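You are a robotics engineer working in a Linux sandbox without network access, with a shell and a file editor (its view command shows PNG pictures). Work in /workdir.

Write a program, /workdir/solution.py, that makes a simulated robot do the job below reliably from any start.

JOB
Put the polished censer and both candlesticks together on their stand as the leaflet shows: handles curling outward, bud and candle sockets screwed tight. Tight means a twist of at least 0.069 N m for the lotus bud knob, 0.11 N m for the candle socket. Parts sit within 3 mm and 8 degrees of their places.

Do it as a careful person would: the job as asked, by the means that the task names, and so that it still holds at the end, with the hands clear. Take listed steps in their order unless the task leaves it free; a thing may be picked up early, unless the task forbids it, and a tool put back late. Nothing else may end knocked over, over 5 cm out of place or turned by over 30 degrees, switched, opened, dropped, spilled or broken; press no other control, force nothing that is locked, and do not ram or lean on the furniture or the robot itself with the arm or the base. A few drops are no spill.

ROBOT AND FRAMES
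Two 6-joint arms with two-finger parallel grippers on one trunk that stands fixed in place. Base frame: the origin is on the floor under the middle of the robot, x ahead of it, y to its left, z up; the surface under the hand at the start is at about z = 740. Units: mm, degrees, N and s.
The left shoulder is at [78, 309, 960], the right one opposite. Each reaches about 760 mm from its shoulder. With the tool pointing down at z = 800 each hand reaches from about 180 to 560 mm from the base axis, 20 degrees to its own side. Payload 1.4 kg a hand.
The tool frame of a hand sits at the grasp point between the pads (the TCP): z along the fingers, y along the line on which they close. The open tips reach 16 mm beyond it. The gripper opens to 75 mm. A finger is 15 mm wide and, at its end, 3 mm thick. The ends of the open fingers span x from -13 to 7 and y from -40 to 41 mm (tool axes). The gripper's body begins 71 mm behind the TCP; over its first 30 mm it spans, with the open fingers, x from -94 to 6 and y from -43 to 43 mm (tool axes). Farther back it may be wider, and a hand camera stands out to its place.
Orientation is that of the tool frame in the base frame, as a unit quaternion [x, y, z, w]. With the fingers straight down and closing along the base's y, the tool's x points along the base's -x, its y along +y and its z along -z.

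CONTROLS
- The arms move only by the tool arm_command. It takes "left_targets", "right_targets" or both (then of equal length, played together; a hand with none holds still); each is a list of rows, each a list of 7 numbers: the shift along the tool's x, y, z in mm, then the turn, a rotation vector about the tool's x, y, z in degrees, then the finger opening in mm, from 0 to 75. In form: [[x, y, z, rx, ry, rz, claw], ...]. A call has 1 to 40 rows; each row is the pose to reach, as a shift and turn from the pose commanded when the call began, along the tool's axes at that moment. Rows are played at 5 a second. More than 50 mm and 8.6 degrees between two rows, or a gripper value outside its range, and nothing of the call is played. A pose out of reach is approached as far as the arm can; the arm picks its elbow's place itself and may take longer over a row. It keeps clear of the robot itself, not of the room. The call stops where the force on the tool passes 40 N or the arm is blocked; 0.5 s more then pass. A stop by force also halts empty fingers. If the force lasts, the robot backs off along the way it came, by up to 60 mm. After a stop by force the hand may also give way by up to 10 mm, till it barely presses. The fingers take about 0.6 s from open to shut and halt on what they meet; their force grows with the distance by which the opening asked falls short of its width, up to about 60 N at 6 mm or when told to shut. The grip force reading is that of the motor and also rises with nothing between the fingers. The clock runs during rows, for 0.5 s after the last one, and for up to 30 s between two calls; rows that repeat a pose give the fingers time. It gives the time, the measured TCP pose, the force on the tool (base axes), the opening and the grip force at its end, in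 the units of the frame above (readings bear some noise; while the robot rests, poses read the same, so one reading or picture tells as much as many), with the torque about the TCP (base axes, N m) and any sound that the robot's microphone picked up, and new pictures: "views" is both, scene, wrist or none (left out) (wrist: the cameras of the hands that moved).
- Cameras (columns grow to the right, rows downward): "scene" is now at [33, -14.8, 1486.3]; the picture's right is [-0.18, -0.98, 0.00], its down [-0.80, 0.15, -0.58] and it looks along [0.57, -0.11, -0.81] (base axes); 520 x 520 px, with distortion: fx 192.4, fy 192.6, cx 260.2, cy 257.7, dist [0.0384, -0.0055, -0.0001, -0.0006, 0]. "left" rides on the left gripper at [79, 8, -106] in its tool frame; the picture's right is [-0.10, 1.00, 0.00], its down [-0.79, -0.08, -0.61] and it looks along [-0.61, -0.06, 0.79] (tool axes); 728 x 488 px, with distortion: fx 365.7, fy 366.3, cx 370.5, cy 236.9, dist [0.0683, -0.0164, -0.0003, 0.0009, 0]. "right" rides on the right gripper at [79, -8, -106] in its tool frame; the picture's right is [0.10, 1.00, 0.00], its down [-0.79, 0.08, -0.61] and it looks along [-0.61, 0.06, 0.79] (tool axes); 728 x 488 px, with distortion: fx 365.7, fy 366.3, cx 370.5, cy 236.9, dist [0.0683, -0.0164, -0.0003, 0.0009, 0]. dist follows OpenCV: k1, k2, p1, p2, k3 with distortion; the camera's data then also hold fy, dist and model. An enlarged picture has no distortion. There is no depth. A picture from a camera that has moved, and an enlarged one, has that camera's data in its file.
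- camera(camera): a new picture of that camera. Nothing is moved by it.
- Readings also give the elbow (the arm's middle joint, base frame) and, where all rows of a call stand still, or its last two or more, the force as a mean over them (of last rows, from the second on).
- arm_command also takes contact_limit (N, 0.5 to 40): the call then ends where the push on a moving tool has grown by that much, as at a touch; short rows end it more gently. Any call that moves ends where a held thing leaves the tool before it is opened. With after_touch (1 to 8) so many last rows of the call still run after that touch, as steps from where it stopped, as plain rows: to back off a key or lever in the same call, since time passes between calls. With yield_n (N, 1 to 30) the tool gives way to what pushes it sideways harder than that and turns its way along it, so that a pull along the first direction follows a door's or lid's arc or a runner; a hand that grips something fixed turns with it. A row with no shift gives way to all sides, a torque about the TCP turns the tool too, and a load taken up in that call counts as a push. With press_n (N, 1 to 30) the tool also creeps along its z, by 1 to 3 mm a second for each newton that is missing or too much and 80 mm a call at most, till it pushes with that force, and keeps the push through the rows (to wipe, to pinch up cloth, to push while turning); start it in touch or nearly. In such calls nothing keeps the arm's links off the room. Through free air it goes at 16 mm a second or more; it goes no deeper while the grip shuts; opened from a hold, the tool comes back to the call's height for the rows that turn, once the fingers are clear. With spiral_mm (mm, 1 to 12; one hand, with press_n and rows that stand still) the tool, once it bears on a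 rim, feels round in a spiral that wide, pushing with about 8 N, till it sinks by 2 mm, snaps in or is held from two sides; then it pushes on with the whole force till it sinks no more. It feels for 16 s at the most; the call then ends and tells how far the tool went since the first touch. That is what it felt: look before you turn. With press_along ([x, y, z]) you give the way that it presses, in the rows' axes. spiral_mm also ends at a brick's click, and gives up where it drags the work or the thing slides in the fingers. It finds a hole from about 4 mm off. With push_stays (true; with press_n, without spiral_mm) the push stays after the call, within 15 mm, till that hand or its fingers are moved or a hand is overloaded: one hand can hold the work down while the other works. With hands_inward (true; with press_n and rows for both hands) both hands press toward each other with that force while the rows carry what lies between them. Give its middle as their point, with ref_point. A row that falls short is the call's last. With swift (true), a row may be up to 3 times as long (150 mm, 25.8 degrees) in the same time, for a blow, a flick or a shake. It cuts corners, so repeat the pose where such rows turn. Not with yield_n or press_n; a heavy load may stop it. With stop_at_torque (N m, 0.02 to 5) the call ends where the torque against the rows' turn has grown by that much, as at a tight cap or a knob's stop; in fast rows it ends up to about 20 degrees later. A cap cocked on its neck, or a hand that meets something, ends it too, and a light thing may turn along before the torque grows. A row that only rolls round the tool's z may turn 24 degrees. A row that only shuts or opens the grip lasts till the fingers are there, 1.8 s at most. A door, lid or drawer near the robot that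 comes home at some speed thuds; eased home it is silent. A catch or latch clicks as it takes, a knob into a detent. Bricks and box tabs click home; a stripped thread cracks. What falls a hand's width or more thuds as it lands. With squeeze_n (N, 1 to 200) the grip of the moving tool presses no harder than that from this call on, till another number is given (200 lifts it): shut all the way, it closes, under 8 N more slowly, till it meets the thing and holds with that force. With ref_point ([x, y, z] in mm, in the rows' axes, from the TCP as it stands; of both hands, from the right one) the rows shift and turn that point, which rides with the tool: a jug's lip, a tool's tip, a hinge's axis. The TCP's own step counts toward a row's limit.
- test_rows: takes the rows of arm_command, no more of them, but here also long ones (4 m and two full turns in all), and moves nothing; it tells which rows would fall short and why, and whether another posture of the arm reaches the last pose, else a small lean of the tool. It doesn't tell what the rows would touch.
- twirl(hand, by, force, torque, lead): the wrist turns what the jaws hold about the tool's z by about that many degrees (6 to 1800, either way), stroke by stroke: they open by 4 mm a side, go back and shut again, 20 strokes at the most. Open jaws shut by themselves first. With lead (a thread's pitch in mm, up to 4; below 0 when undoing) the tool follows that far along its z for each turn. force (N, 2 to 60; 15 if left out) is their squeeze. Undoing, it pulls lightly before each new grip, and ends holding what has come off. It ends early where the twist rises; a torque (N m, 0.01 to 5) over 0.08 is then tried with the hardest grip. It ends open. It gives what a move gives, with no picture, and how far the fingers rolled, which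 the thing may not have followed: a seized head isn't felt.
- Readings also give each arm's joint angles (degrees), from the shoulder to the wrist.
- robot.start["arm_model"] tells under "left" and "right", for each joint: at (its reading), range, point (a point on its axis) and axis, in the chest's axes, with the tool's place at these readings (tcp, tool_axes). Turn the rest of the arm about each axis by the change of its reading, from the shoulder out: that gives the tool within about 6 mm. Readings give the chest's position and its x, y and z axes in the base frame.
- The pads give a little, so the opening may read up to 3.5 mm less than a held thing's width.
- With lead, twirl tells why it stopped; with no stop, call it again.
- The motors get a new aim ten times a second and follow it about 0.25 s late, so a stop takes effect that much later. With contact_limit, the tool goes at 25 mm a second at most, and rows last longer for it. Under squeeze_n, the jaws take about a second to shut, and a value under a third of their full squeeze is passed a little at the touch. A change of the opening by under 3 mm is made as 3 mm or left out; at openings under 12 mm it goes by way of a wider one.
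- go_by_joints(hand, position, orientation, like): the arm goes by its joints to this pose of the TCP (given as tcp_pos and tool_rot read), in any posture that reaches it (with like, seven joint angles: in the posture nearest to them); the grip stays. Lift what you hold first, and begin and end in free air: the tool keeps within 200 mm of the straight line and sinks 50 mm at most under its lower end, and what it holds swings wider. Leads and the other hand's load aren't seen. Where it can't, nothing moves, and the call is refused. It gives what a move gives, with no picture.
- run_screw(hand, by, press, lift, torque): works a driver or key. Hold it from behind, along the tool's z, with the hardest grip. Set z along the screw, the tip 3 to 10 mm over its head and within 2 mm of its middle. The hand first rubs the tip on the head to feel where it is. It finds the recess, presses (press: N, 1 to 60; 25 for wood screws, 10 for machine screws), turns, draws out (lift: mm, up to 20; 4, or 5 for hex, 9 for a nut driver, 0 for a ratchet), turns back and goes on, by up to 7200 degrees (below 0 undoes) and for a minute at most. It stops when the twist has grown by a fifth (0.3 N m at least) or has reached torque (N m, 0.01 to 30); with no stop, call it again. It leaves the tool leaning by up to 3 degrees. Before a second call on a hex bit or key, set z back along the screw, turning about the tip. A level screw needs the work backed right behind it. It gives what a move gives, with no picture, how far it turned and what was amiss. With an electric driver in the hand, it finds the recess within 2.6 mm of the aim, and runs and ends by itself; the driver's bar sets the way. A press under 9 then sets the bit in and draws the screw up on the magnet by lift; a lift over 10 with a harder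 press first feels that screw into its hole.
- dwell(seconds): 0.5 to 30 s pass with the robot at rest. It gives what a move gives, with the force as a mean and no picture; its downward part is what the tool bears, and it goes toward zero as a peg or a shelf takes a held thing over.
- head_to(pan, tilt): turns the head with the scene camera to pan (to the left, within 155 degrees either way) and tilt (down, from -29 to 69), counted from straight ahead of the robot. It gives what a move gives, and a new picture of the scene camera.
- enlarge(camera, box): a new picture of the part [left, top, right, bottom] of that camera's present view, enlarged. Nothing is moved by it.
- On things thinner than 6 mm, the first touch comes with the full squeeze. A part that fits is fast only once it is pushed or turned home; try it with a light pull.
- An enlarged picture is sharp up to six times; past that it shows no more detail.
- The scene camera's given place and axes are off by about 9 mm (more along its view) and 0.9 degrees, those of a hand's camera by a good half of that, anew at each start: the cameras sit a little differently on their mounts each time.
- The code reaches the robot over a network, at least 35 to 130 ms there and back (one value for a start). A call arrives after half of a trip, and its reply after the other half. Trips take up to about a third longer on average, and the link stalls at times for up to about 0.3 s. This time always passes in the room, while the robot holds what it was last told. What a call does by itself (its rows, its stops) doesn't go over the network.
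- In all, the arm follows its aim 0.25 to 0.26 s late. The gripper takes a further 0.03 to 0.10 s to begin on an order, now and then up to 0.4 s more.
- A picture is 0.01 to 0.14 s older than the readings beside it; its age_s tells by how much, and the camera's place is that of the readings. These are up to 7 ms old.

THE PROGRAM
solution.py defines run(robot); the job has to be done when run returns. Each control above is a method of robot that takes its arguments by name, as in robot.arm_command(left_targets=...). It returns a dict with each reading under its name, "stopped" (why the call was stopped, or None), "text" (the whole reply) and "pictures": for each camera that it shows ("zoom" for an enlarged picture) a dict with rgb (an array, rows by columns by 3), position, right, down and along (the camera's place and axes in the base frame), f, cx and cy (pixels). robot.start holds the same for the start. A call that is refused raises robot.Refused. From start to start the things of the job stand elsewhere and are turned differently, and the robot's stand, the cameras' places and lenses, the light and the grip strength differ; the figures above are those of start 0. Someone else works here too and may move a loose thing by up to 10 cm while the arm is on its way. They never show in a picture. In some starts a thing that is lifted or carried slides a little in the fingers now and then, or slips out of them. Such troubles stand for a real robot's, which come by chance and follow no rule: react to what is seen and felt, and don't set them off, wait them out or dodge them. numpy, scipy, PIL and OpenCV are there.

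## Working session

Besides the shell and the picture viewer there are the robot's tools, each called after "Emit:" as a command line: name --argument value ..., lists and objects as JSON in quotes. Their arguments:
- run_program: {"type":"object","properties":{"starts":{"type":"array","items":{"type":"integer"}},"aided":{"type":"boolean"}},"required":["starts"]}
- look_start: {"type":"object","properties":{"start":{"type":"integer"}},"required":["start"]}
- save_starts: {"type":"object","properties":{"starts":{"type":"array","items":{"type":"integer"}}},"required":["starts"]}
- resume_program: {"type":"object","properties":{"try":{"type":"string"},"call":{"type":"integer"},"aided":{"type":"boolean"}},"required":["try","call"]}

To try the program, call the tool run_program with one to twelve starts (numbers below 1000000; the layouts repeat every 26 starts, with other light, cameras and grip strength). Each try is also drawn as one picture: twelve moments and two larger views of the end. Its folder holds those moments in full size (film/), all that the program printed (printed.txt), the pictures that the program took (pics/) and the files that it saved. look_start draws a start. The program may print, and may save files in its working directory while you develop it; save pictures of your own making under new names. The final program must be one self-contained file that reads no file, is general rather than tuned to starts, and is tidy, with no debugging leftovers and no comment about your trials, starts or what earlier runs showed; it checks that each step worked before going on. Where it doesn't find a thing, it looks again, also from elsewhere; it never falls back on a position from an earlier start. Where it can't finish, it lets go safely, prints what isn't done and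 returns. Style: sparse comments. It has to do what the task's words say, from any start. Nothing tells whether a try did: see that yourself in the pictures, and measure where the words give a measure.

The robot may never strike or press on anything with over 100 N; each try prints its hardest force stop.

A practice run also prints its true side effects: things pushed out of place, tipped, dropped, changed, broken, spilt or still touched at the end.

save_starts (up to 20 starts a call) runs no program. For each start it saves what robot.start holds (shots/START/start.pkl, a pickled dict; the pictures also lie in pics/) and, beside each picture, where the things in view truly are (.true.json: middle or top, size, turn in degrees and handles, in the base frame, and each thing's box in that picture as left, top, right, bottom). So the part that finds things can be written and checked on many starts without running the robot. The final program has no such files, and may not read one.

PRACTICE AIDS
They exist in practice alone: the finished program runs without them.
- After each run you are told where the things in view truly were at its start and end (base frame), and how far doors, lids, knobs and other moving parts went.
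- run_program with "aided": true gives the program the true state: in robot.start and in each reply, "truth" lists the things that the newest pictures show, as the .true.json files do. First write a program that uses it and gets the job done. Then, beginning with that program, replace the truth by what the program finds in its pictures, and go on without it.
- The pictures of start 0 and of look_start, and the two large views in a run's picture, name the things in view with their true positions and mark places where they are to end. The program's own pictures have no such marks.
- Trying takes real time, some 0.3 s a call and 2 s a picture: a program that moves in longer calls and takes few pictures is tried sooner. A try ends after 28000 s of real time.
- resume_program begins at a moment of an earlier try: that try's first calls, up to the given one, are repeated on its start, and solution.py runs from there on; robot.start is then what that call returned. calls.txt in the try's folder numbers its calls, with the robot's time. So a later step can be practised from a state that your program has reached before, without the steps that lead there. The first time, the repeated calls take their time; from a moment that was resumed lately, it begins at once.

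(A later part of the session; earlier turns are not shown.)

```bash
cd /workdir; ls; ls dev runs; wc -l dev/*.py; cat solution.py
```

```text
dev
mont.py
pics
runs
shots
solution.py
start0
v
dev:
__pycache__
armfit.py
ba.out
ba.py
campose.py
cams.pkl
finger.json
fingerfit.py
geom.json
kin.py
models.py
show.py
survey_fit.py
views.pkl
vis.py

runs:
002_start0
004_start1
005_start1
006_start1
007_start2
008_start2
009_start2
010_start2
011_start2
012_start2
013_start4
014_start15
015_start11
016_start0
016_start10
016_start12
016_start14
016_start3
016_start5
016_start7
016_start9
   28 dev/armfit.py
   32 dev/ba.py
   27 dev/campose.py
   51 dev/fingerfit.py
  100 dev/kin.py
   41 dev/models.py
   11 dev/show.py
   31 dev/survey_fit.py
  164 dev/vis.py
  485 total
import sys; sys.path.insert(0,'/workdir/dev')
from kin import *
def run(robot):
    n0=int(os.getcwd().split('start')[-1])
    robot=Log(robot)
    arms={h:Arm(robot,h) for h in SIDE}
    park={h:fk(h,np.array([62*SIDE[h],0,105,70,0,0])) for h in SIDE}
    for h in SIDE:
        robot.tag=('fingers',h,arms[h].r[h+'_finger_gap']);robot.enlarge(camera=h,box=[170,130,560,390])
        arms[h].jmove(park[h])
    robot.tag=None
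    pic=robot.head_to(pan=0,tilt=58)['pictures']['scene']
    u=proj(pic,[[x,y,z] for x,y,z in[(190,-560,740),(190,560,740),(600,-640,800),(600,640,800),(860,-450,830),(860,450,830)]])
    lo=np.clip(u.min(0),0,520);hi=np.clip(u.max(0),0,520);s=pic['f']*.46
    nx,ny=np.ceil((hi-lo)/(s*.9)).astype(int)
    robot.tag=('tile',)
    for y in np.linspace(lo[1],hi[1]-s,ny):
        for x in np.linspace(lo[0],hi[0]-s,nx):
            robot.enlarge(camera='scene',box=[int(x),int(y),int(x)+int(s),int(y)+int(s)])
    if n0 in(3,9,10,14):
        rng=np.random.default_rng(n0)
        for h in SIDE:
            A=arms[h];k=0
            while k<30:
                P=np.array([rng.uniform(300,620),SIDE[h]*rng.uniform(-120,400),rng.uniform(880,930)])
                rad=np.degrees(np.arctan2(P[1]-300*SIDE[h],P[0]-60))
                T=pose(P,down(rad+rng.uniform(-100,100),rng.uniform(-20,25)))
                if margin(h,T)<3: continue
                k+=1;A.jmove(T);robot.tag=('cal',h,ik(h,T));A.play([A.cmd],views='wrist');robot.tag=None
            A.jmove(park[h])
    robot.save()
```

```bash
cd /workdir; cat dev/kin.py; cat dev/vis.py
```

```text
import numpy as np, pickle, os, time
from scipy.spatial.transform import Rotation as Rot
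np.set_printoptions(precision=2, suppress=True, linewidth=160)
SIDE={'left':1,'right':-1}
LO=np.array([-148,-88,2,-88,-88,-118.]);HI=np.array([148,118,175,88,88,118.])
def rx(a): a=np.radians(a);c,s=np.cos(a),np.sin(a);return np.array([[1,0,0],[0,c,-s],[0,s,c]])
def ry(a): a=np.radians(a);c,s=np.cos(a),np.sin(a);return np.array([[c,0,s],[0,1,0],[-s,0,c]])
def rz(a): a=np.radians(a);c,s=np.cos(a),np.sin(a);return np.array([[c,-s,0],[s,c,0],[0,0,1]])
def pose(p=(0,0,0),R=np.eye(3)):
    T=np.eye(4);T[:3,:3]=R;T[:3,3]=p;return T
inv=np.linalg.inv
def rvec(R): return Rot.from_matrix(R).as_rotvec(degrees=True)
def rmat(v): return Rot.from_rotvec(v,degrees=True).as_matrix()
def wrap(a): return (a+180)%360-180
def down(head,lean=0): return rz(head)@ry(180-lean)
def fk(h,q):
    s=lambda a:np.array([np.sin(np.radians(a)),0,np.cos(np.radians(a))])
    ph=q[1]+q[2]+q[3]
    W=np.array([60,300*SIDE[h],960])+rz(q[0])@(np.array([20,0,0])+264*s(q[1])+252.25*s(q[1]+q[2]-13.76)+74*s(ph))
    R=rz(q[0])@ry(ph)@rx(q[4])@rz(q[5])
    return pose(W+R@[44,0,166.3],R)
def ik(h,T):
    R=T[:3,:3];W=T[:3,3]-R@[44,0,166.3]-[60,300*SIDE[h],960]
    az=np.degrees(np.arctan2(W[1],W[0]));M=rz(-az)@R
    wy=-np.degrees(np.arcsin(np.clip(M[1,2],-1,1)));ph=np.degrees(np.arctan2(M[0,2],M[2,2]))%360
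    roll=np.degrees(np.arctan2(M[1,0],M[1,1]))
    r=np.hypot(W[0],W[1])-20-74*np.sin(np.radians(ph));z=W[2]-74*np.cos(np.radians(ph))
    c=(r*r+z*z-264**2-252.25**2)/(2*264*252.25)
    if abs(c)>1: return None
    e=np.arccos(c);sh=np.degrees(np.arctan2(r,z)-np.arctan2(252.25*np.sin(e),264+252.25*c))
    el=np.degrees(e)+13.76
    return np.array([az,sh,el,ph-sh-el,wy,roll])
def margin(h,T):
    q=ik(h,T)
    return -99 if q is None else min((q-LO).min(),(HI-q).min())
def joints(h,r):
    a=r[h+'_joint angles'];s=-SIDE[h]
    return np.array([s*a[0],a[1],a[3],a[4],s*(a[5]-90),s*a[6]])
def read(h,r): return pose(r[h+'_tcp_pos'],Rot.from_quat(r[h+'_tool_rot']).as_matrix())
def campose(p): return pose(p['position'],Rot.from_matrix(np.c_[p['right'],p['down'],p['along']]).as_matrix())
class Arm:
    def __init__(s,robot,h):
        s.robot=robot;s.h=h;s.r=robot.start
        s.cmd=read(h,s.r);s.gap=min(75,s.r[h+'_finger_gap'])
    @property
    def T(s): return read(s.h,s.r)
    def play(s,Ts,gap=None,**kw):
        if gap is not None: s.gap=gap
        for i in range(0,len(Ts),40):
            ch=Ts[i:i+40];rows=[]
            for T in ch:
                D=inv(s.cmd)@T;rows.append([*map(float,D[:3,3]),*map(float,rvec(D[:3,:3])),float(s.gap)])
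            s.r=s.robot.arm_command(**{s.h+'_targets':rows},**kw)
            s.cmd=ch[-1]
            if s.r['stopped']:
                print('STOPPED',s.r['stopped']);s.cmd=s.T;break
        return s.r
    def line(s,T,step=40,turn=8,**kw):
        A=s.cmd;d=T[:3,3]-A[:3,3];v=rvec(A[:3,:3].T@T[:3,:3])
        n=max(1,int(np.ceil(max(np.linalg.norm(d)/step,np.linalg.norm(v)/turn))))
        return s.play([pose(A[:3,3]+d*k/n,A[:3,:3]@rmat(v*k/n)) for k in range(1,n+1)],**kw)
    def jmove(s,T,**kw):
        a=ik(s.h,s.cmd);b=ik(s.h,T)
        assert margin(s.h,T)>0,(b,)
        for n in range(1,200):
            Ts=[fk(s.h,a+(b-a)*k/n) for k in range(n+1)]
            if all(np.linalg.norm(x[:3,3]-y[:3,3])<45 and np.linalg.norm(rvec(x[:3,:3].T@y[:3,:3]))<8.3 for x,y in zip(Ts,Ts[1:])):break
        return s.play(Ts[1:],**kw)
    def fix(s,T,n=1):
        for _ in range(n):
            M=s.T
            s.line(pose(s.cmd[:3,3]+T[:3,3]-M[:3,3],T[:3,:3]@M[:3,:3].T@s.cmd[:3,:3]))
class Log:
    def __init__(s,robot):
        s._r=robot;s.start=robot.start;s.Refused=robot.Refused;s.log=[('start',{},robot.start)];s.tag=None
    def __getattr__(s,n):
        def f(**k):
            r=getattr(s._r,n)(**k);s.log.append((n,dict(k,tag=s.tag),r));return r
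        return f
    def save(s,n='log.pkl'): pickle.dump(s.log,open(n,'wb'))
import cv2
def CAM(h):
    s=SIDE[h]
    R=np.array([[-0.0995*s,0.995,0],[-0.79,-0.079*s,-0.608],[-0.605,-0.0605*s,0.794]]).T
    return pose([79,8*s,-106],Rot.from_matrix(R).as_matrix())
def lookpose(P,head,elev,d,alpha=22):
    R=down(head,90-elev-alpha)
    ray=rz(head)@np.array([np.cos(np.radians(elev)),0,-np.sin(np.radians(elev))])
    return pose(np.array(P)-ray*d-R@[79,0,-106],R)
def proj(pic,P,Tc=None):
    Tc=campose(pic) if Tc is None else Tc
    X=(np.atleast_2d(P)-Tc[:3,3])@Tc[:3,:3]
    x=X[:,0]/X[:,2];y=X[:,1]/X[:,2]
    if 'dist' in pic:
        k1,k2,p1,p2,k3=pic['dist'];r2=x*x+y*y;g=1+k1*r2+k2*r2*r2
        x,y=x*g+2*p1*x*y+p2*(r2+2*x*x),y*g+p1*(r2+2*y*y)+2*p2*x*y
    return np.c_[pic['f']*x+pic['cx'],pic.get('fy',pic['f'])*y+pic['cy']]
def brass(rgb):
    f=cv2.GaussianBlur(rgb.astype(np.float32),(0,0),1)+4
    return (f[...,1]/f[...,2]>1.45)&(f[...,0]>f[...,1]*.95)
import numpy as np, cv2
from kin import *
def circle(r,z,x=0,y=0,n=48):
    a=np.arange(n)*2*np.pi/n
    return np.c_[x+r*np.cos(a),y+r*np.sin(a),np.full(n,z)]
def rect(x0,x1,y,z): return np.array([[x1,-y,z],[x1,y,z],[x0,y,z],[x0,-y,z]],float)
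def lathe(pr,x=0,y=0,n=48): return np.array([circle(r,z,x,y,n) for r,z in pr])
def slab(pr,x=0): return np.array([rect(x-a,x+a,b,z) for a,b,z in pr])
def unit(v): return v/(np.linalg.norm(v,axis=-1,keepdims=True)+1e-12)
class Shape:
    """Solid made of lofts (stacks of rings); a loft that runs downward is a hole."""
    def __init__(s,lofts,step=1.5,cell=.5,crease=24,solid=True,counts=None):
        s.lofts=lofts;rows=[]
        for L in lofts:
            hole=L[-1,0,2]<L[0,0,2];nx=np.roll(L,-1,1)
            N=unit(np.cross(nx[:-1]-L[1:],nx[1:]-L[:-1]))
            up=np.zeros_like(N[:1])+[0,0,1]
            M=np.concatenate([up if hole else -up,N,up])
            rows+=[np.stack([L,nx,M[:-1],M[1:]],2).reshape(-1,4,3),np.stack([L[:-1],L[1:],N,np.roll(N,1,1)],2).reshape(-1,4,3)]
        E=np.concatenate(rows);ln=np.linalg.norm(E[:,1]-E[:,0],axis=1)
        n=s.n=np.maximum(1,np.round(ln/step+.0137)).astype(int) if counts is None else counts;i=np.repeat(np.arange(len(E)),n)
        t=(np.arange(len(i))-np.repeat(np.cumsum(n)-n,n)+.5)/n[i]
        s.P=E[i,0]+(E[i,1]-E[i,0])*t[:,None];s.t=unit(E[i,1]-E[i,0]);s.a=E[i,2];s.b=E[i,3];s.len=(ln/n)[i]
        s.sharp=(s.a*s.b).sum(1)<np.cos(np.radians(crease))
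        allp=np.concatenate([L.reshape(-1,3) for L in lofts]);s.lo=allp.min(0);s.hi=allp.max(0)
        s.mid=(s.lo+s.hi)/2;s.rad=np.linalg.norm(allp-s.mid,axis=1).max();s.cell=cell;s.org=s.lo-2*cell
        if solid:
            nx,ny,nz=np.ceil((s.hi-s.lo)/cell).astype(int)+5
            G=np.zeros((nz,ny,nx),np.uint8)
            for L in lofts:
                hole=L[-1,0,2]<L[0,0,2];L=L[::-1] if hole else L;z=L[:,0,2];m=(-1 if hole else .8)*cell
                for k in range(nz):
                    h=s.org[2]+k*cell
                    if z[0]+m<=h<=z[-1]-m:
                        u=np.interp(h,z,np.arange(len(z)));j=min(int(u),len(z)-2)
                        ring=L[j]+(L[j+1]-L[j])*(u-j)
                        cv2.fillPoly(G[k],[np.round((ring[:,:2]-s.org[:2])/cell*16).astype(np.int32)],int(not hole),shift=4)
            s.G=np.array([cv2.erode(g,np.ones((3,3))) for g in G],bool)
    def inside(s,X):
        I=np.clip(((X-s.org)/s.cell+.5).astype(np.int32),0,np.array(s.G.shape[::-1])-1)
        return s.G[I[...,2],I[...,1],I[...,0]]
    def hides(s,T,X,eye):
        X=(X-T[:3,3])@T[:3,:3];D=(eye-T[:3,3])@T[:3,:3]-X;far=np.linalg.norm(D,axis=1);D=D/far[:,None]+1e-9
        a,b=(s.lo-X)/D,(s.hi-X)/D
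        t0=np.maximum(np.minimum(a,b).max(1),1.2);t1=np.minimum(np.maximum(a,b).min(1),far)
        k=np.flatnonzero(t1>t0);out=np.zeros(len(X),bool)
        if len(k):
            t=t0[k,None]+(t1-t0)[k,None]*np.linspace(0,1,48)**1.3
            out[k]=s.inside(X[k,None]+D[k,None]*t[...,None]).any(1)
        return out
    def outline(s,eye):
        v=eye-s.P;fa=(s.a*v).sum(1)>0;fb=(s.b*v).sum(1)>0
        k=np.flatnonzero((fa!=fb)|(fa&s.sharp))
        return k,(fa!=fb)[k]
class View:
    def __init__(s,pic):
        rgb=pic['rgb'];s.f,s.c=pic['f'],np.array([pic['cx'],pic['cy']])
        if 'dist' in pic:
            K=np.array([[s.f,0,s.c[0]],[0,pic['fy'],s.c[1]],[0,0,1]]);K2=K.copy();K2[1,1]=s.f
            rgb=cv2.undistort(rgb,K,np.array(pic['dist']),None,K2)
        s.rgb=rgb;s.T=campose(pic);s.size=np.array(rgb.shape[1::-1]);s.levels={}
    def level(s,blur):
        if blur not in s.levels: s.levels[blur]=np.log(cv2.GaussianBlur(s.rgb.astype(np.float32),(0,0),blur)+25)
        return s.levels[blur]
    def px(s,Xc): return s.f*Xc[...,:2]/np.maximum(Xc[...,2:],1)+s.c
def apply(T,X): return X@T[:3,:3].T+T[:3,3]
def nudge(T,d,about):
    R=Rot.from_rotvec(d[3:]).as_matrix()
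    return pose(about+R@(T[:3,3]-about)+d[:3],R@T[:3,:3])
class Body:
    def __init__(s,shape,T,sig=None): s.shape=shape;s.T=T.copy();s.sig=sig;s.q=0;s.seen=0
def samples(view,Tc,b,others,most=500):
    sh=b.shape;eye=Tc[:3,3];k,sil=sh.outline((eye-b.T[:3,3])@b.T[:3,:3])
    X=apply(b.T,sh.P[k]);Xc=(X-eye)@Tc[:3,:3];u=view.px(Xc)
    ok=(Xc[:,2]>20)&(u>4).all(1)&(u<view.size-5).all(1)
    k,sil,X=k[ok],sil[ok],X[ok]
    if len(k)>2*most:
        j=np.linspace(0,len(k)-1,2*most).astype(int);k,sil,X=k[j],sil[j],X[j]
    for o in others:
        ok=~o.shape.hides(o.T,X,eye);k,sil,X=k[ok],sil[ok],X[ok]
    Xc=(X-eye)@Tc[:3,:3];u=view.px(Xc);t=view.px(Xc+.1*sh.t[k]@b.T[:3,:3].T@Tc[:3,:3])-u
    ok=np.linalg.norm(t,axis=1)*Xc[:,2]/view.f>.025
    t=unit(t);n=np.c_[t[:,1],-t[:,0]]
    out=view.px(Xc+.1*(sh.a[k]+sh.b[k])@b.T[:3,:3].T@Tc[:3,:3])-u
    n*=np.where((out*n).sum(1)<0,-1,1)[:,None]
    return k[ok],sil[ok],X[ok],Xc[ok],u[ok],n[ok]
def edges(view,u,n,reach):
    step=max(1,round(reach/16));im=view.level(.8*step)
    d=np.arange(-np.ceil(reach/step)-2,np.ceil(reach/step)+3)*step
    t=np.c_[-n[:,1],n[:,0]]*1.5*step;prof=[]
    for a in(-1,0,1):
        m=((u+a*t)[:,None]+n[:,None]*d[:,None]).astype(np.float32)
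        prof.append(cv2.remap(im,m[...,0],m[...,1],cv2.INTER_LINEAR,borderMode=cv2.BORDER_REPLICATE))
    p=sum(prof)/3;g=np.linalg.norm(p[:,2:]-p[:,:-2],axis=2);side=np.linalg.norm(prof[2]-prof[0],axis=2)[:,2:-2]
    a,b,c=g[:,:-2],g[:,1:-1],g[:,2:]
    off=d[2:-2]+step*.5*(a-c)/np.minimum(a-2*b+c,-1e-9)*((b>a)&(b>=c))
    b2=np.maximum(b-.7*side,0)
    w=((b>a)&(b>=c))*b2**2/(b2**2+.06**2)*(b>.025)
    return off,w
def jac(view,Tc,X,Xc,n,about):
    g=np.c_[n,-(n*Xc[:,:2]).sum(1)/Xc[:,2]]*(view.f/Xc[:,2:])@Tc[:3,:3].T
    return np.c_[g,np.cross(X-about,g)]
def fit1(view,Tc,b,others=(),reach=(40,16,6,3),sig=(20,20,20,8,8,8)):
    T0=b.T.copy();c0=apply(T0,b.shape.mid);W=np.diag(1/np.r_[sig[:3],np.radians(sig[3:])]**2)
    for R in reach:
        k,sil,X,Xc,u,n=samples(view,Tc,b,[b,*others]);c=apply(b.T,b.shape.mid)
        if len(k)<10: return 0
        off,w=edges(view,u,n,R);J=jac(view,Tc,X,Xc,n,c);d=np.zeros(6)
        d0=np.r_[c-c0,np.radians(rvec(b.T[:3,:3]@T0[:3,:3].T))]
        for s in np.geomspace(R/2,max(R/6,.6),8):
            r=off-(J@d)[:,None];p=w*np.exp(-.5*(r/s)**2);p/=p.sum(1,keepdims=True)+.15
            wt=p.sum(1);H=(J.T*wt)@J/s**2/10
            d=d+np.linalg.solve(H+W,J.T@(p*r).sum(1)/s**2/10-W@(d0+d))
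        b.T=nudge(b.T,d,c)
    r=off-(J@d)[:,None]
    return (w*np.exp(-.5*(r/1.)**2)).max(1).mean()
def draw(view,Tc,bodies,scale=1,others=()):
    im=cv2.resize(view.rgb,None,fx=scale,fy=scale,interpolation=cv2.INTER_CUBIC)
    for b in bodies:
        k,sil,X,Xc,u,n=samples(view,Tc,b,[*bodies,*others],3000)
        for p,s in zip(u,sil): cv2.circle(im,tuple(int(v) for v in np.round(((p+.5)*scale-.5)*16)),12,(255,0,255) if s else (0,255,255),-1,cv2.LINE_AA,4)
    return im
def tile(ims,out,cols=3,scale=1):
    from PIL import Image
    ims=[cv2.resize(i,None,fx=scale,fy=scale,interpolation=cv2.INTER_AREA) for i in ims]
    h=max(i.shape[0] for i in ims);w=max(i.shape[1] for i in ims);M=np.zeros((h*((len(ims)+cols-1)//cols),w*cols,3),np.uint8)
    for k,i in enumerate(ims): M[k//cols*h:k//cols*h+i.shape[0],k%cols*w:k%cols*w+i.shape[1]]=i
    Image.fromarray(M).save(out)
def silhouette(view,Tc,b,k=1):
    m=np.zeros((view.size[1]//k,view.size[0]//k),np.uint8);M=inv(Tc)@b.T
    for L in b.shape.lofts:
        if L[-1,0,2]>L[0,0,2]:
            u=np.round(((view.px(apply(M,L))+.5)/k-.5)*16).astype(np.int32)
            for j in range(len(L)-1): cv2.fillConvexPoly(m,cv2.convexHull(u[j:j+2].reshape(-1,2)),1,shift=4)
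    return m
def info(sig): return np.diag(1/np.r_[sig[:3],np.radians(sig[3:])]**2)
def fit(views,Tc,cam_sig,bodies,others=(),reach=(16,8,4,3),pivot=(0,0,130)):
    """Fits camera and bodies to the edges; a body with sig None stays where it is."""
    free=[b for b in bodies if b.sig is not None];N=6+6*len(free);W=np.zeros((N,N));W[:6,:6]=info(cam_sig)
    for i,b in enumerate(free): W[6+6*i:12+6*i,6+6*i:12+6*i]=info(b.sig)
    total=np.zeros(N)
    for R in reach:
        pv=apply(Tc,np.array(pivot,float));dat=[]
        for b in bodies:
            c=b.T[:3,3]
            for v in views:
                k,sil,X,Xc,u,n=samples(v,Tc,b,[*bodies,*others],300)
                if len(k)<8: continue
                off,w=edges(v,u,n,R);J=np.zeros((len(k),N));J[:,:6]=-jac(v,Tc,X,Xc,n,pv)
                if b.sig is not None: i=6+6*free.index(b);J[:,i:i+6]=jac(v,Tc,X,Xc,n,c)
                px=b.shape.len[k].mean()*v.f/Xc[:,2].mean()
                dat.append((b,off,w,J,np.full(len(k),min(1,px/6)/10)))
        if not dat: return Tc,None
        off,w,J,m=(np.concatenate([d[i] for d in dat]) for i in(1,2,3,4));d=np.zeros(N)
        for s in np.geomspace(R/2,max(R/6,.6),8):
            r=off-(J@d)[:,None];p=w*np.exp(-.5*(r/s)**2);p/=p.sum(1,keepdims=True)+.15
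            H=(J.T*(m*p.sum(1)))@J/s**2+W
            d=d+np.linalg.solve(H,J.T@(m*(p*r).sum(1))/s**2-W@(total+d))
        total+=d;Tc=nudge(Tc,d[:6],pv)
        for i,b in enumerate(free): b.T=nudge(b.T,d[6+6*i:12+6*i],b.T[:3,3])
    for b in bodies:
        q=[(w*np.exp(-.5*(off-(J@d)[:,None])**2)).max(1) for o,off,w,J,_ in dat if o is b]
        b.q=np.concatenate(q).mean() if q else 0;b.seen=sum(map(len,q))
    return Tc,inv(H)
```

```bash
cd /workdir; cat dev/models.py; cat dev/geom.json; cat dev/fingerfit.py; cat dev/finger.json; cat dev/armfit.py; cat dev/campose.py
```

```text
from vis import *
import json,os
G=dict(
 lid=dict(H=37,r0=22.5,z1=1.5,r1=24,z2=6,z3=15,r4=21,z4=22.5,r5=12,z5=26.2,z6=27.5,rs=2.5,zs=36,rt=1.5),
 plinth=dict(H=22,B=26,c=1,z1=11.5,z2=12,c2=.5,a=33,b=23,hx=22,hy=14,hr=5.5),
 bowl=dict(H=69,lx=22,ly=14,rl0=3,zl1=2,rl1=4.5,zl2=10,rl3=6.5,zl3=18,r0=15,z0=17,r1=28,z1=24,r2=36,z2=35,z3=43,r4=33,z4=51,r5=27,z5=59,r6=27,ri=24.5,ey=7,ez0=35,ez1=51,s0=43,s1=51,sy=3.5,ex=56),
 foot=dict(H=109,c=1,z1=14,r2=16,z2=22,r3=9,z3=31,r4=11,z4=35,rr=3,zr=107.5,rt=1.5),
 stem=dict(r0=11,z1=4.5,r2=6.5,z2=9,r3=7,z3=13,r4=12,z4=22,z5=33,r6=7.5,z6=43,r7=6.5,z7=46,r8=11,z8=51,ri=4.5,rb=3.5),
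 dish=dict(H=13,r0=20,z1=3.5,ri=26,zi=5.5,rf=19,zf=3,rh=10,zh=10,rb=3.6),
 knob=dict(r0=8.5,r1=10,z1=5,r2=10,z2=15,r3=5,z3=25,r4=.7,z4=30.5,ri=3.8,rb=2.8),
 socket=dict(r0=9,r1=11,z1=6,r2=11,z2=26,r3=12,ri=4.3,rb=3.2,rm=8.5),
 handle=dict(b2=12,z0=12,tx=3.5,ty=2.5,a0=-8,b0=8,a1=-5,b1=6,z1=37,a2=4,z2=52,a3=16,z3=57,cx=18.5,cz=51.5,cr=5.5,y=3,yd=3.5),
 stand=dict(a=155,b=48,ra=37,rb=27,d=6,cx=112,cr=27,h=25),
)
if os.path.exists('/workdir/dev/geom.json'):
    for k,v in json.load(open('/workdir/dev/geom.json')).items(): G[k].update({a:b for a,b in v.items() if a in G[k]})
class D:
    def __init__(s,d): s.__dict__.update(d)
def lofts(name,g=None):
    p=D(g or G[name]);four=[(a,b) for a in(-1,1) for b in(-1,1)]
    if name=='lid': return [lathe([(p.r0,0),(p.r1,p.z1),(p.r1,p.z2+.5)]),lathe([(28,p.z2),(28,p.z3),(p.r4,p.z4),(p.r5,p.z5),(p.rs,p.z6)]),lathe([(p.rs,p.z6-.3),(p.rs,p.zs),(p.rt,p.H)],n=24)]
    if name=='plinth': return [slab([(36-p.c,p.B-p.c,0),(36,p.B,p.c),(36,p.B,p.z1),(36-p.c2,p.B-p.c2,p.z2)]),slab([(p.a,p.b,p.z2),(p.a,p.b,p.H)])]+[lathe([(p.hr,p.H),(p.hr,15)],a*p.hx,b*p.hy,24) for a,b in four]
    if name=='bowl': return [lathe([(p.r0,p.z0),(p.r1,p.z1),(p.r2,p.z2),(p.r2,p.z3),(p.r4,p.z4),(p.r5,p.z5),(p.r6,p.H)])]+[lathe([(p.rl0,0),(p.rl1,p.zl1),(p.rl1,p.zl2),(p.rl3,p.zl3),(p.rl3,24)],a*p.lx,b*p.ly,24) for a,b in four]+[slab([((p.ex-33)/2,p.ey,p.ez0),((p.ex-33)/2,p.ey,p.ez1)],a*(p.ex+33)/2) for a in(-1,1)]+[lathe([(p.ri,p.H),(p.ri,30)])]+[slab([((p.s1-p.s0)/2,p.sy,p.ez1),((p.s1-p.s0)/2,p.sy,p.ez1-13)],a*(p.s0+p.s1)/2) for a in(-1,1)]
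    if name=='foot': return [lathe([(26-p.c,0),(26,p.c),(26,p.z1),(p.r2,p.z2),(p.r3,p.z3),(p.r4,p.z4)]),lathe([(p.rr,p.z4),(p.rr,p.zr),(p.rt,p.H)],n=24)]
    if name=='stem': return [lathe([(p.r0,0),(p.r0,p.z1),(p.r2,p.z2),(p.r3,p.z3),(p.r4,p.z4),(p.r4,p.z5),(p.r6,p.z6),(p.r7,p.z7),(p.r8,p.z8),(p.r8,55)],n=32),lathe([(p.ri,55),(p.rb,54),(p.rb,0)],n=24)]
    if name=='dish': return [lathe([(p.r0,0),(28,p.z1),(28,p.H)]),lathe([(p.ri,p.H),(p.ri,p.zi),(p.rf,p.zf)]),lathe([(p.rh,p.zf),(p.rh,p.zh)],n=32),lathe([(p.rb,p.zh),(p.rb,0)],n=24)]
    if name=='knob': return [lathe([(p.r0,0),(p.r1,p.z1),(p.r2,p.z2),(p.r3,p.z3),(p.r4,p.z4)],n=32),lathe([(p.rb,11),(p.rb,1),(p.ri,0)],n=24)]
    if name=='socket': return [lathe([(p.r0,0),(p.r1,p.z1),(p.r2,p.z2),(p.r3,30)],n=32),lathe([(p.rm,30),(p.rm,15)],n=32),lathe([(p.rb,11),(p.rb,1),(p.ri,0)],n=24)]
    if name=='handle':
        a=np.radians(np.linspace(-80,80,9))
        b=lambda z:p.b1+(p.cx-p.b1)*(z-p.z1)/(p.cz-p.z1)*.9
        return [slab([(p.tx-.8,p.ty-.8,0),(p.tx,p.ty,1.5),(p.tx,p.ty,12)]),np.array([rect(p.a0,p.b0,p.y,p.z0),rect(p.a1,p.b1,p.y,p.z1),rect(p.a1+(p.a2-p.a1)*(46-p.z1)/(p.z2-p.z1),p.b2,p.y,46),rect(p.a2,p.cx,p.y,p.z2),rect(p.a3,p.cx,p.y,p.z3)]),np.array([rect(p.cx-p.cr*np.cos(t),p.cx+p.cr*np.cos(t),p.yd,p.cz+p.cr*np.sin(t)) for t in a])]
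    if name=='stand': return [slab([(p.a,p.b,0),(p.a,p.b,p.h)]),slab([(p.ra,p.rb,p.h),(p.ra,p.rb,p.h-p.d)])]+[lathe([(p.cr,p.h),(p.cr,p.h-p.d)],a*p.cx,0) for a in(-1,1)]
def shape(name,g=None,**k): return Shape(lofts(name,g),step={'stand':3,'knob':.8,'socket':.8,'handle':.8}.get(name,1.2),crease=33,cell=1 if name=='stand' else .5,**k)
def truepose(name,t,flip=0):
    c=np.array(t['centre'],float)
    if t['tilt']>45:
        R=rz(t['yaw']+flip)@ry(t['tilt']);return pose(c-R@[0,0,15],R)
    R=rz(t['yaw'])
    if name=='handle': return pose(np.r_[c[:2],750]-R@[8,0,0],R)
    return pose([c[0],c[1],740],R)
{"lid": {"H": 36.6, "r0": 21.5, "z1": 2, "r1": 23.4, "z2": 6, "z3": 15, "r4": 22, "z4": 22, "r5": 10, "z5": 27, "z6": 27.7, "rs": 2.5, "zs": 35.6, "rt": 1.5}, "plinth": {"H": 22, "B": 26, "c": 1, "z1": 12, "z2": 12.7, "c2": 0.6, "a": 33, "b": 24, "hx": 21, "hy": 14, "hr": 5.15}, "bowl": {"H": 68.772, "lx": 21.122, "ly": 13.97, "rl0": 2.016, "zl1": 1.418, "rl1": 3.869, "zl2": 10.589, "rl3": 7.014, "zl3": 21.471, "r0": 14.625, "z0": 17.925, "r1": 32.725, "z1": 28.832, "r2": 36.511, "z2": 37.842, "z3": 43.565, "r4": 33.874, "z4": 51.854, "r5": 27.358, "z5": 58.09, "r6": 26.936, "ri": 23.864, "ey": 6.87, "ez0": 36.719, "ez1": 53.292, "s0": 40.809, "s1": 47.669, "sy": 3.337, "ex": 56}, "foot": {"H": 108.5, "c": 1, "z1": 15, "r2": 15, "z2": 21, "r3": 9, "z3": 28.5, "r4": 11, "z4": 33.3, "rr": 3, "zr": 107.3, "rt": 1.8}, "stem": {"r0": 11.5, "z1": 4, "r2": 7, "z2": 8, "r3": 7.5, "z3": 13, "r4": 12, "z4": 21, "z5": 34, "r6": 7.5, "z6": 42, "r7": 7, "z7": 47, "r8": 11.5, "z8": 51, "ri": 4.8, "rb": 3.6}, "dish": {"H": 13, "r0": 22, "z1": 4, "ri": 26, "zi": 4, "rf": 20, "zf": 3.5, "rh": 10, "zh": 10, "rb": 3.6}, "knob": {"r0": 8.636, "r1": 10.02, "z1": 3.593, "r2": 10.016, "z2": 14.35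, "r3": 6.229, "z3": 23.226, "r4": 0.783, "z4": 30.5, "ri": 3.835, "rb": 2.839}, "socket": {"r0": 9, "r1": 11, "z1": 5, "r2": 11, "z2": 27, "r3": 12.5, "ri": 4.4, "rb": 3.3, "rm": 8}, "handle": {"b2": 11, "z0": 12.3, "tx": 3, "ty": 3, "a0": -7.5, "b0": 7.5, "a1": -5.5, "b1": 5.5, "z1": 38, "a2": 3, "z2": 54.5, "a3": 16, "z3": 57.209, "cx": 17.5, "cz": 51, "cr": 6.3, "y": 3, "yd": 3.4}, "stand": {"a": 155, "b": 47.708, "ra": 36.569, "rb": 26.531, "d": 5.791, "cx": 115.093, "cr": 26.7, "h": 22.984}}from models import *
import sys
g=dict(f0=5.3,b0=-2,t0=2.2,f1=6.5,b1=-5.5,t1=3,f2=6.5,b2=-18,t2=7.5,z2=-5,f3=6.5,b3=-40,t3=20,z3=-30,i3=.8,b4=-62,t4=27,i4=1.3,s2=1.,s3=.8)
if os.path.exists('finger.json'): g.update(json.load(open('finger.json')))
def flofts(g,gap):
    p=D(g);out=[]
    rows=[(-44,p.b4,p.f3,p.i4,p.t4,.5),(p.z3,p.b3,p.f3,p.i3,p.t3,.5),(p.z2,p.b2,p.f2,0,p.t2,.8),(14,p.b1,p.f1,0,p.t1,1),(16,p.b0,p.f0,0,p.t0,1)]
    for s in(1,-1):
        out.append(np.array([[[f,s*(gap/2+i),z],[f,s*(gap/2+t),z],[b,s*(gap/2+t*k),z],[b,s*(gap/2+i),z]][::s] for z,b,f,i,t,k in rows],float))
    return out
def fshape(g,gap,**k):
    S=Shape(flofts(g,gap),step=.8,crease=200,**k);return S
dat=[]
for s in range(16):
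    d=pickle.load(open(f'../shots/{s}/start.pkl','rb'))
    for h in SIDE:
        v=View(d['pictures'][h]);dat.append([[(v,d[h+'_finger_gap'])],inv(CAM(h)),inv(CAM(h)),(3,3,3,.35,.35,.35)])
log=pickle.load(open('../runs/015_start11/log.pkl','rb'))
own=[(View(r['pictures']['zoom']),k['tag'][1]) for n,k,r in log if n=='enlarge' and k['tag'][0]=='own']
dat.append([own,inv(CAM('left')),inv(CAM('left')),(3,3,3,.35,.35,.35)])
log6=pickle.load(open('../runs/006_start1/log.pkl','rb'))
dat.append([[(View(r['pictures']['right']),r['right_finger_gap']) for n,k,r in log6[1:] if 'right' in r['pictures'] and 'right_finger_gap' in r],inv(CAM('right')),inv(CAM('right')),(3,3,3,.35,.35,.35)])
tips=[(393,137),(1028-728,172),(383,57)]
for (n,k,r),tp in zip([e for e in log if e[0]=='enlarge' and e[1]['tag'][0]=='other'],tips):
    v=View(r['pictures']['zoom']);X=inv(v.T)@k['tag'][2];P=apply(X,np.array([1.,-39,15.5]));X[:3,3]+=np.r_[(np.array(tp)-v.c)/v.f,1]*P[2]-P
    dat.append([[(v,75)],X,X.copy(),(8,8,8,4,4,4)])
keys=[k for k in g if k[0]!='s'];K=len(keys);g0=dict(g);I=np.eye(4)
for R,free in[(24,0),(16,0),(12,1),(8,1),(6,1),(4,1),(4,1),(3,1),(3,1)]:
    cache={};rows=[]
    for i,(vs,X,X0,sig) in enumerate(dat):
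        for v,gap in vs:
            gp=round(gap*2)/2
            if gp not in cache:
                S=fshape(g,gp);cache[gp]=S,np.stack([(fshape({**g,k:g[k]+.01},gp,solid=False,counts=S.n).P-S.P)/.01 for k in keys],2)
            S,dP=cache[gp];b=Body(S,X);k,sil,Xw,Xc,u,n=samples(v,I,b,[b],1000);ok=S.P[k,2]>-40;k,Xw,Xc,u,n=k[ok],Xw[ok],Xc[ok],u[ok],n[ok]
            off,w=edges(v,u,n,R);J=jac(v,I,Xw,Xc,n,np.zeros(3) if sig[0]==3 else X[:3,3]);rows.append((i,off,w,np.c_[np.einsum('ni,nik->nk',J[:,:3]@X[:3,:3],dP[k]),J]))
    N=K+6*len(dat);x=np.zeros(N);W=np.r_[np.full(K,1/2**2 if free else 1e6),np.concatenate([np.diag(info(d[3])) for d in dat])]
    x0=np.r_[[g[k]-g0[k] for k in keys],np.concatenate([np.r_[(d[1]@inv(d[2]))[:3,3] if d[3][0]==3 else d[1][:3,3]-d[2][:3,3],np.radians(rvec((d[1]@inv(d[2]))[:3,:3]))] for d in dat])]
    for s in np.geomspace(R/2,max(R/6,.6),8):
        H=np.diag(W);B=-W*(x+x0)
        for i,off,w,A in rows:
            ix=np.r_[:K,K+6*i:K+6*i+6];r=off-(A@x[ix])[:,None];p=w*np.exp(-.5*(r/s)**2);p/=p.sum(1,keepdims=True)+.15
            H[np.ix_(ix,ix)]+=(A.T*p.sum(1))@A/s**2/20;B[ix]+=A.T@(p*r).sum(1)/s**2/20
        x+=np.linalg.solve(H,B)
    for j,k in enumerate(keys): g[k]=round(float(g[k]+x[j]),3)
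    for i,d in enumerate(dat): d[1]=nudge(d[1],x[K+6*i:K+6*i+6],np.zeros(3) if d[3][0]==3 else d[1][:3,3])
print(g);json.dump(g,open('finger.json','w'))
q=[(w*np.exp(-.5*(off-(A@x[np.r_[:K,K+6*i:K+6*i+6]])[:,None])**2)).max(1).mean() for i,off,w,A in rows];print(np.array(q))
E=np.array([np.r_[inv(d[1])[:3,3]-inv(d[2])[:3,3],rvec((inv(d[1])@d[2])[:3,:3])] for d in dat[:34]]);print(E.mean(0),E.std(0));print(E[[2,3,4,5,8,9,22,30,31,32,33]])
ims=[draw(v,I,[Body(fshape(g,gap),d[1])]) for d in (dat[32],dat[34],dat[35]) for v,gap in d[0][::2]]
tile(ims,'../v/a.png',2,.8)
{"f0": 3.806, "b0": -4.612, "t0": 0.69, "f1": 6.095, "b1": -9.128, "t1": 1.927, "f2": 6.803, "b2": -28.832, "t2": 6.184, "z2": -13.133, "f3": 7.237, "b3": -42.183, "t3": 12.502, "z3": -29.732, "i3": 0.736, "b4": -58.874, "t4": 18.437, "i4": 2.542, "s2": 1.0, "s3": 0.8}import pickle
from models import *
from scipy.optimize import least_squares
D_=[d for d in pickle.load(open('cams.pkl','rb')) if d['sc']>.45 and d['sd'][3:].max()<.3]
keys=sorted({(d['run'],d['h']) for d in D_});print([(k,sum((d['run'],d['h'])==k for d in D_)) for k in keys])
def lever(h,q):
    s=lambda a:np.sin(np.radians(a));T=fk(h,q);R=T[:3,:3];ph=q[1]+q[2]+q[3];A=rz(q[0])@ry(ph)
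    g=R@[0,0,70.]
    t5=-np.cross(g,[0,0,1])@A[:,1]/1000*.8+.074*s(ph)*1.2
    t6=-np.cross(g,[0,0,1])@A[:,0]/1000*.8
    t4=t5+.252*s(q[1]+q[2]-13.76)*2.2;t2=t4+.264*s(q[1])*3.8
    return np.array([0,t2,t4,t5,t6,0])*9.8
def res(x,mode):
    r=[]
    for d in D_:
        k=keys.index((d['run'],d['h']));p=x[12+18*k:30+18*k];h=d['h'];q=ik(h,d['read']@inv(CAM(h)));q=d['q']
        M=inv(fk(h,q))@d['read']
        dq=p[:6]+(x[:6]*lever(h,q) if mode>0 else 0)+(x[6:12]*np.sign(q-d['qprev'])*(abs(q-d['qprev'])>.5) if mode>1 else 0)+(p[12:]*lever(h,q) if mode>2 else 0)
        T=fk(h,q+dq)@M@pose(p[6:9],rmat(p[9:12]))
        pv=np.array([0,0,130.])
        r.append(np.r_[apply(T,pv)-apply(d['T'],pv),rvec(T[:3,:3]@d['T'][:3,:3].T)/.15])
    P=x[12:].reshape(-1,18)
    return np.r_[np.ravel(r),(P/np.r_[[2]*6,[3]*3,[.4]*3,[1]*6]).ravel(),x[:12]]
for mode in(0,1,2,3):
    s=least_squares(res,np.zeros(12+18*len(keys)),args=(mode,),loss='soft_l1');r=s.fun[:6*len(D_)].reshape(-1,6)*[1,1,1,.15,.15,.15]
    print('mode',mode,'rms',np.sqrt((r**2).mean(0)),'med',np.median(abs(r),0),s.x[:12])
    if mode==2:
        for k,p in zip(keys,s.x[12:].reshape(-1,18)): print(k,p[:12])
import pickle,json
from models import *
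V=pickle.load(open('views.pkl','rb'));S={n:shape(n) for n in G};out=[]
logs={r:pickle.load(open(f'/workdir/runs/{r}/log.pkl','rb')) for r in {d['run'] for d in V}}
for d in V:
    log=logs[d['run']];truth=log[0][2]['truth']
    if d['q']<.45: continue
    i=[j for j,(n,k,r) in enumerate(log) if n=='camera' and np.allclose(list(r['pictures'].values())[0]['position'],d['full']['position'])][0]
    h=d['h'];reads=[r for n,k,r in log[:i] if h+'_tcp_pos' in r];v=View(d['full'])
    B=[Body(S[t['name'].split()[-1]],truepose(t['name'].split()[-1],t),(.3,.3,.01,.01,.01,.3)) for t in truth if t['name'].split()[-1] in('stand','plinth','bowl','lid','foot','stem','dish') and not(d['run'][:3]=='007' and 'bowl' in t['name'])]
    T=truepose(d['name'],d['t']);Tc=v.T.copy()
    if d['t']['tilt']<45:
        up=Tc[:3,:3]@d['X'][:3,2];Tc[:3,:3]=Rot.from_rotvec(np.cross(up,[0,0,1])).as_matrix()@Tc[:3,:3]
    mid=S[d['name']].mid;P=apply(T,mid);best=None
    for yaw in(-4,-2,0,2,4):
        T1=pose(R=rz(yaw)@Tc[:3,:3]);T1[:3,3]=P-T1[:3,:3]@apply(d['X'],mid)
        BB=[Body(b.shape,b.T) for b in B]
        T1,C=fit([v],T1,(5,5,5,2,2,2),BB,reach=(12,6,3),pivot=apply(d['X'],mid))
        sc=sum(b.q*b.seen for b in BB)/max(1,sum(b.seen for b in BB))
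        if best is None or sc>best[0]: best=(sc,T1)
    T1,C=fit([v],best[1],(5,5,5,2,2,2),B,reach=(3,3))
    if C is None: continue
    sd=np.sqrt(np.diag(C)[:6])*[1,1,1,57,57,57]
    q=joints(h,reads[-1]);E=T1@inv(CAM(h));M=v.T@inv(CAM(h))
    out.append(dict(run=d['run'],h=h,q=q,qprev=joints(h,reads[-2]),T=T1,read=v.T,sc=best[0],sd=sd,C=C[:6,:6]))
    if best[0]>.45 and sd[3:].max()<.25: print(d['run'][:3],h[0],f'{best[0]:.2f}',q.round(0),(E[:3,3]-M[:3,3]).round(1),rvec(M[:3,:3].T@E[:3,:3]).round(1))
pickle.dump(out,open('cams.pkl','wb'))
```

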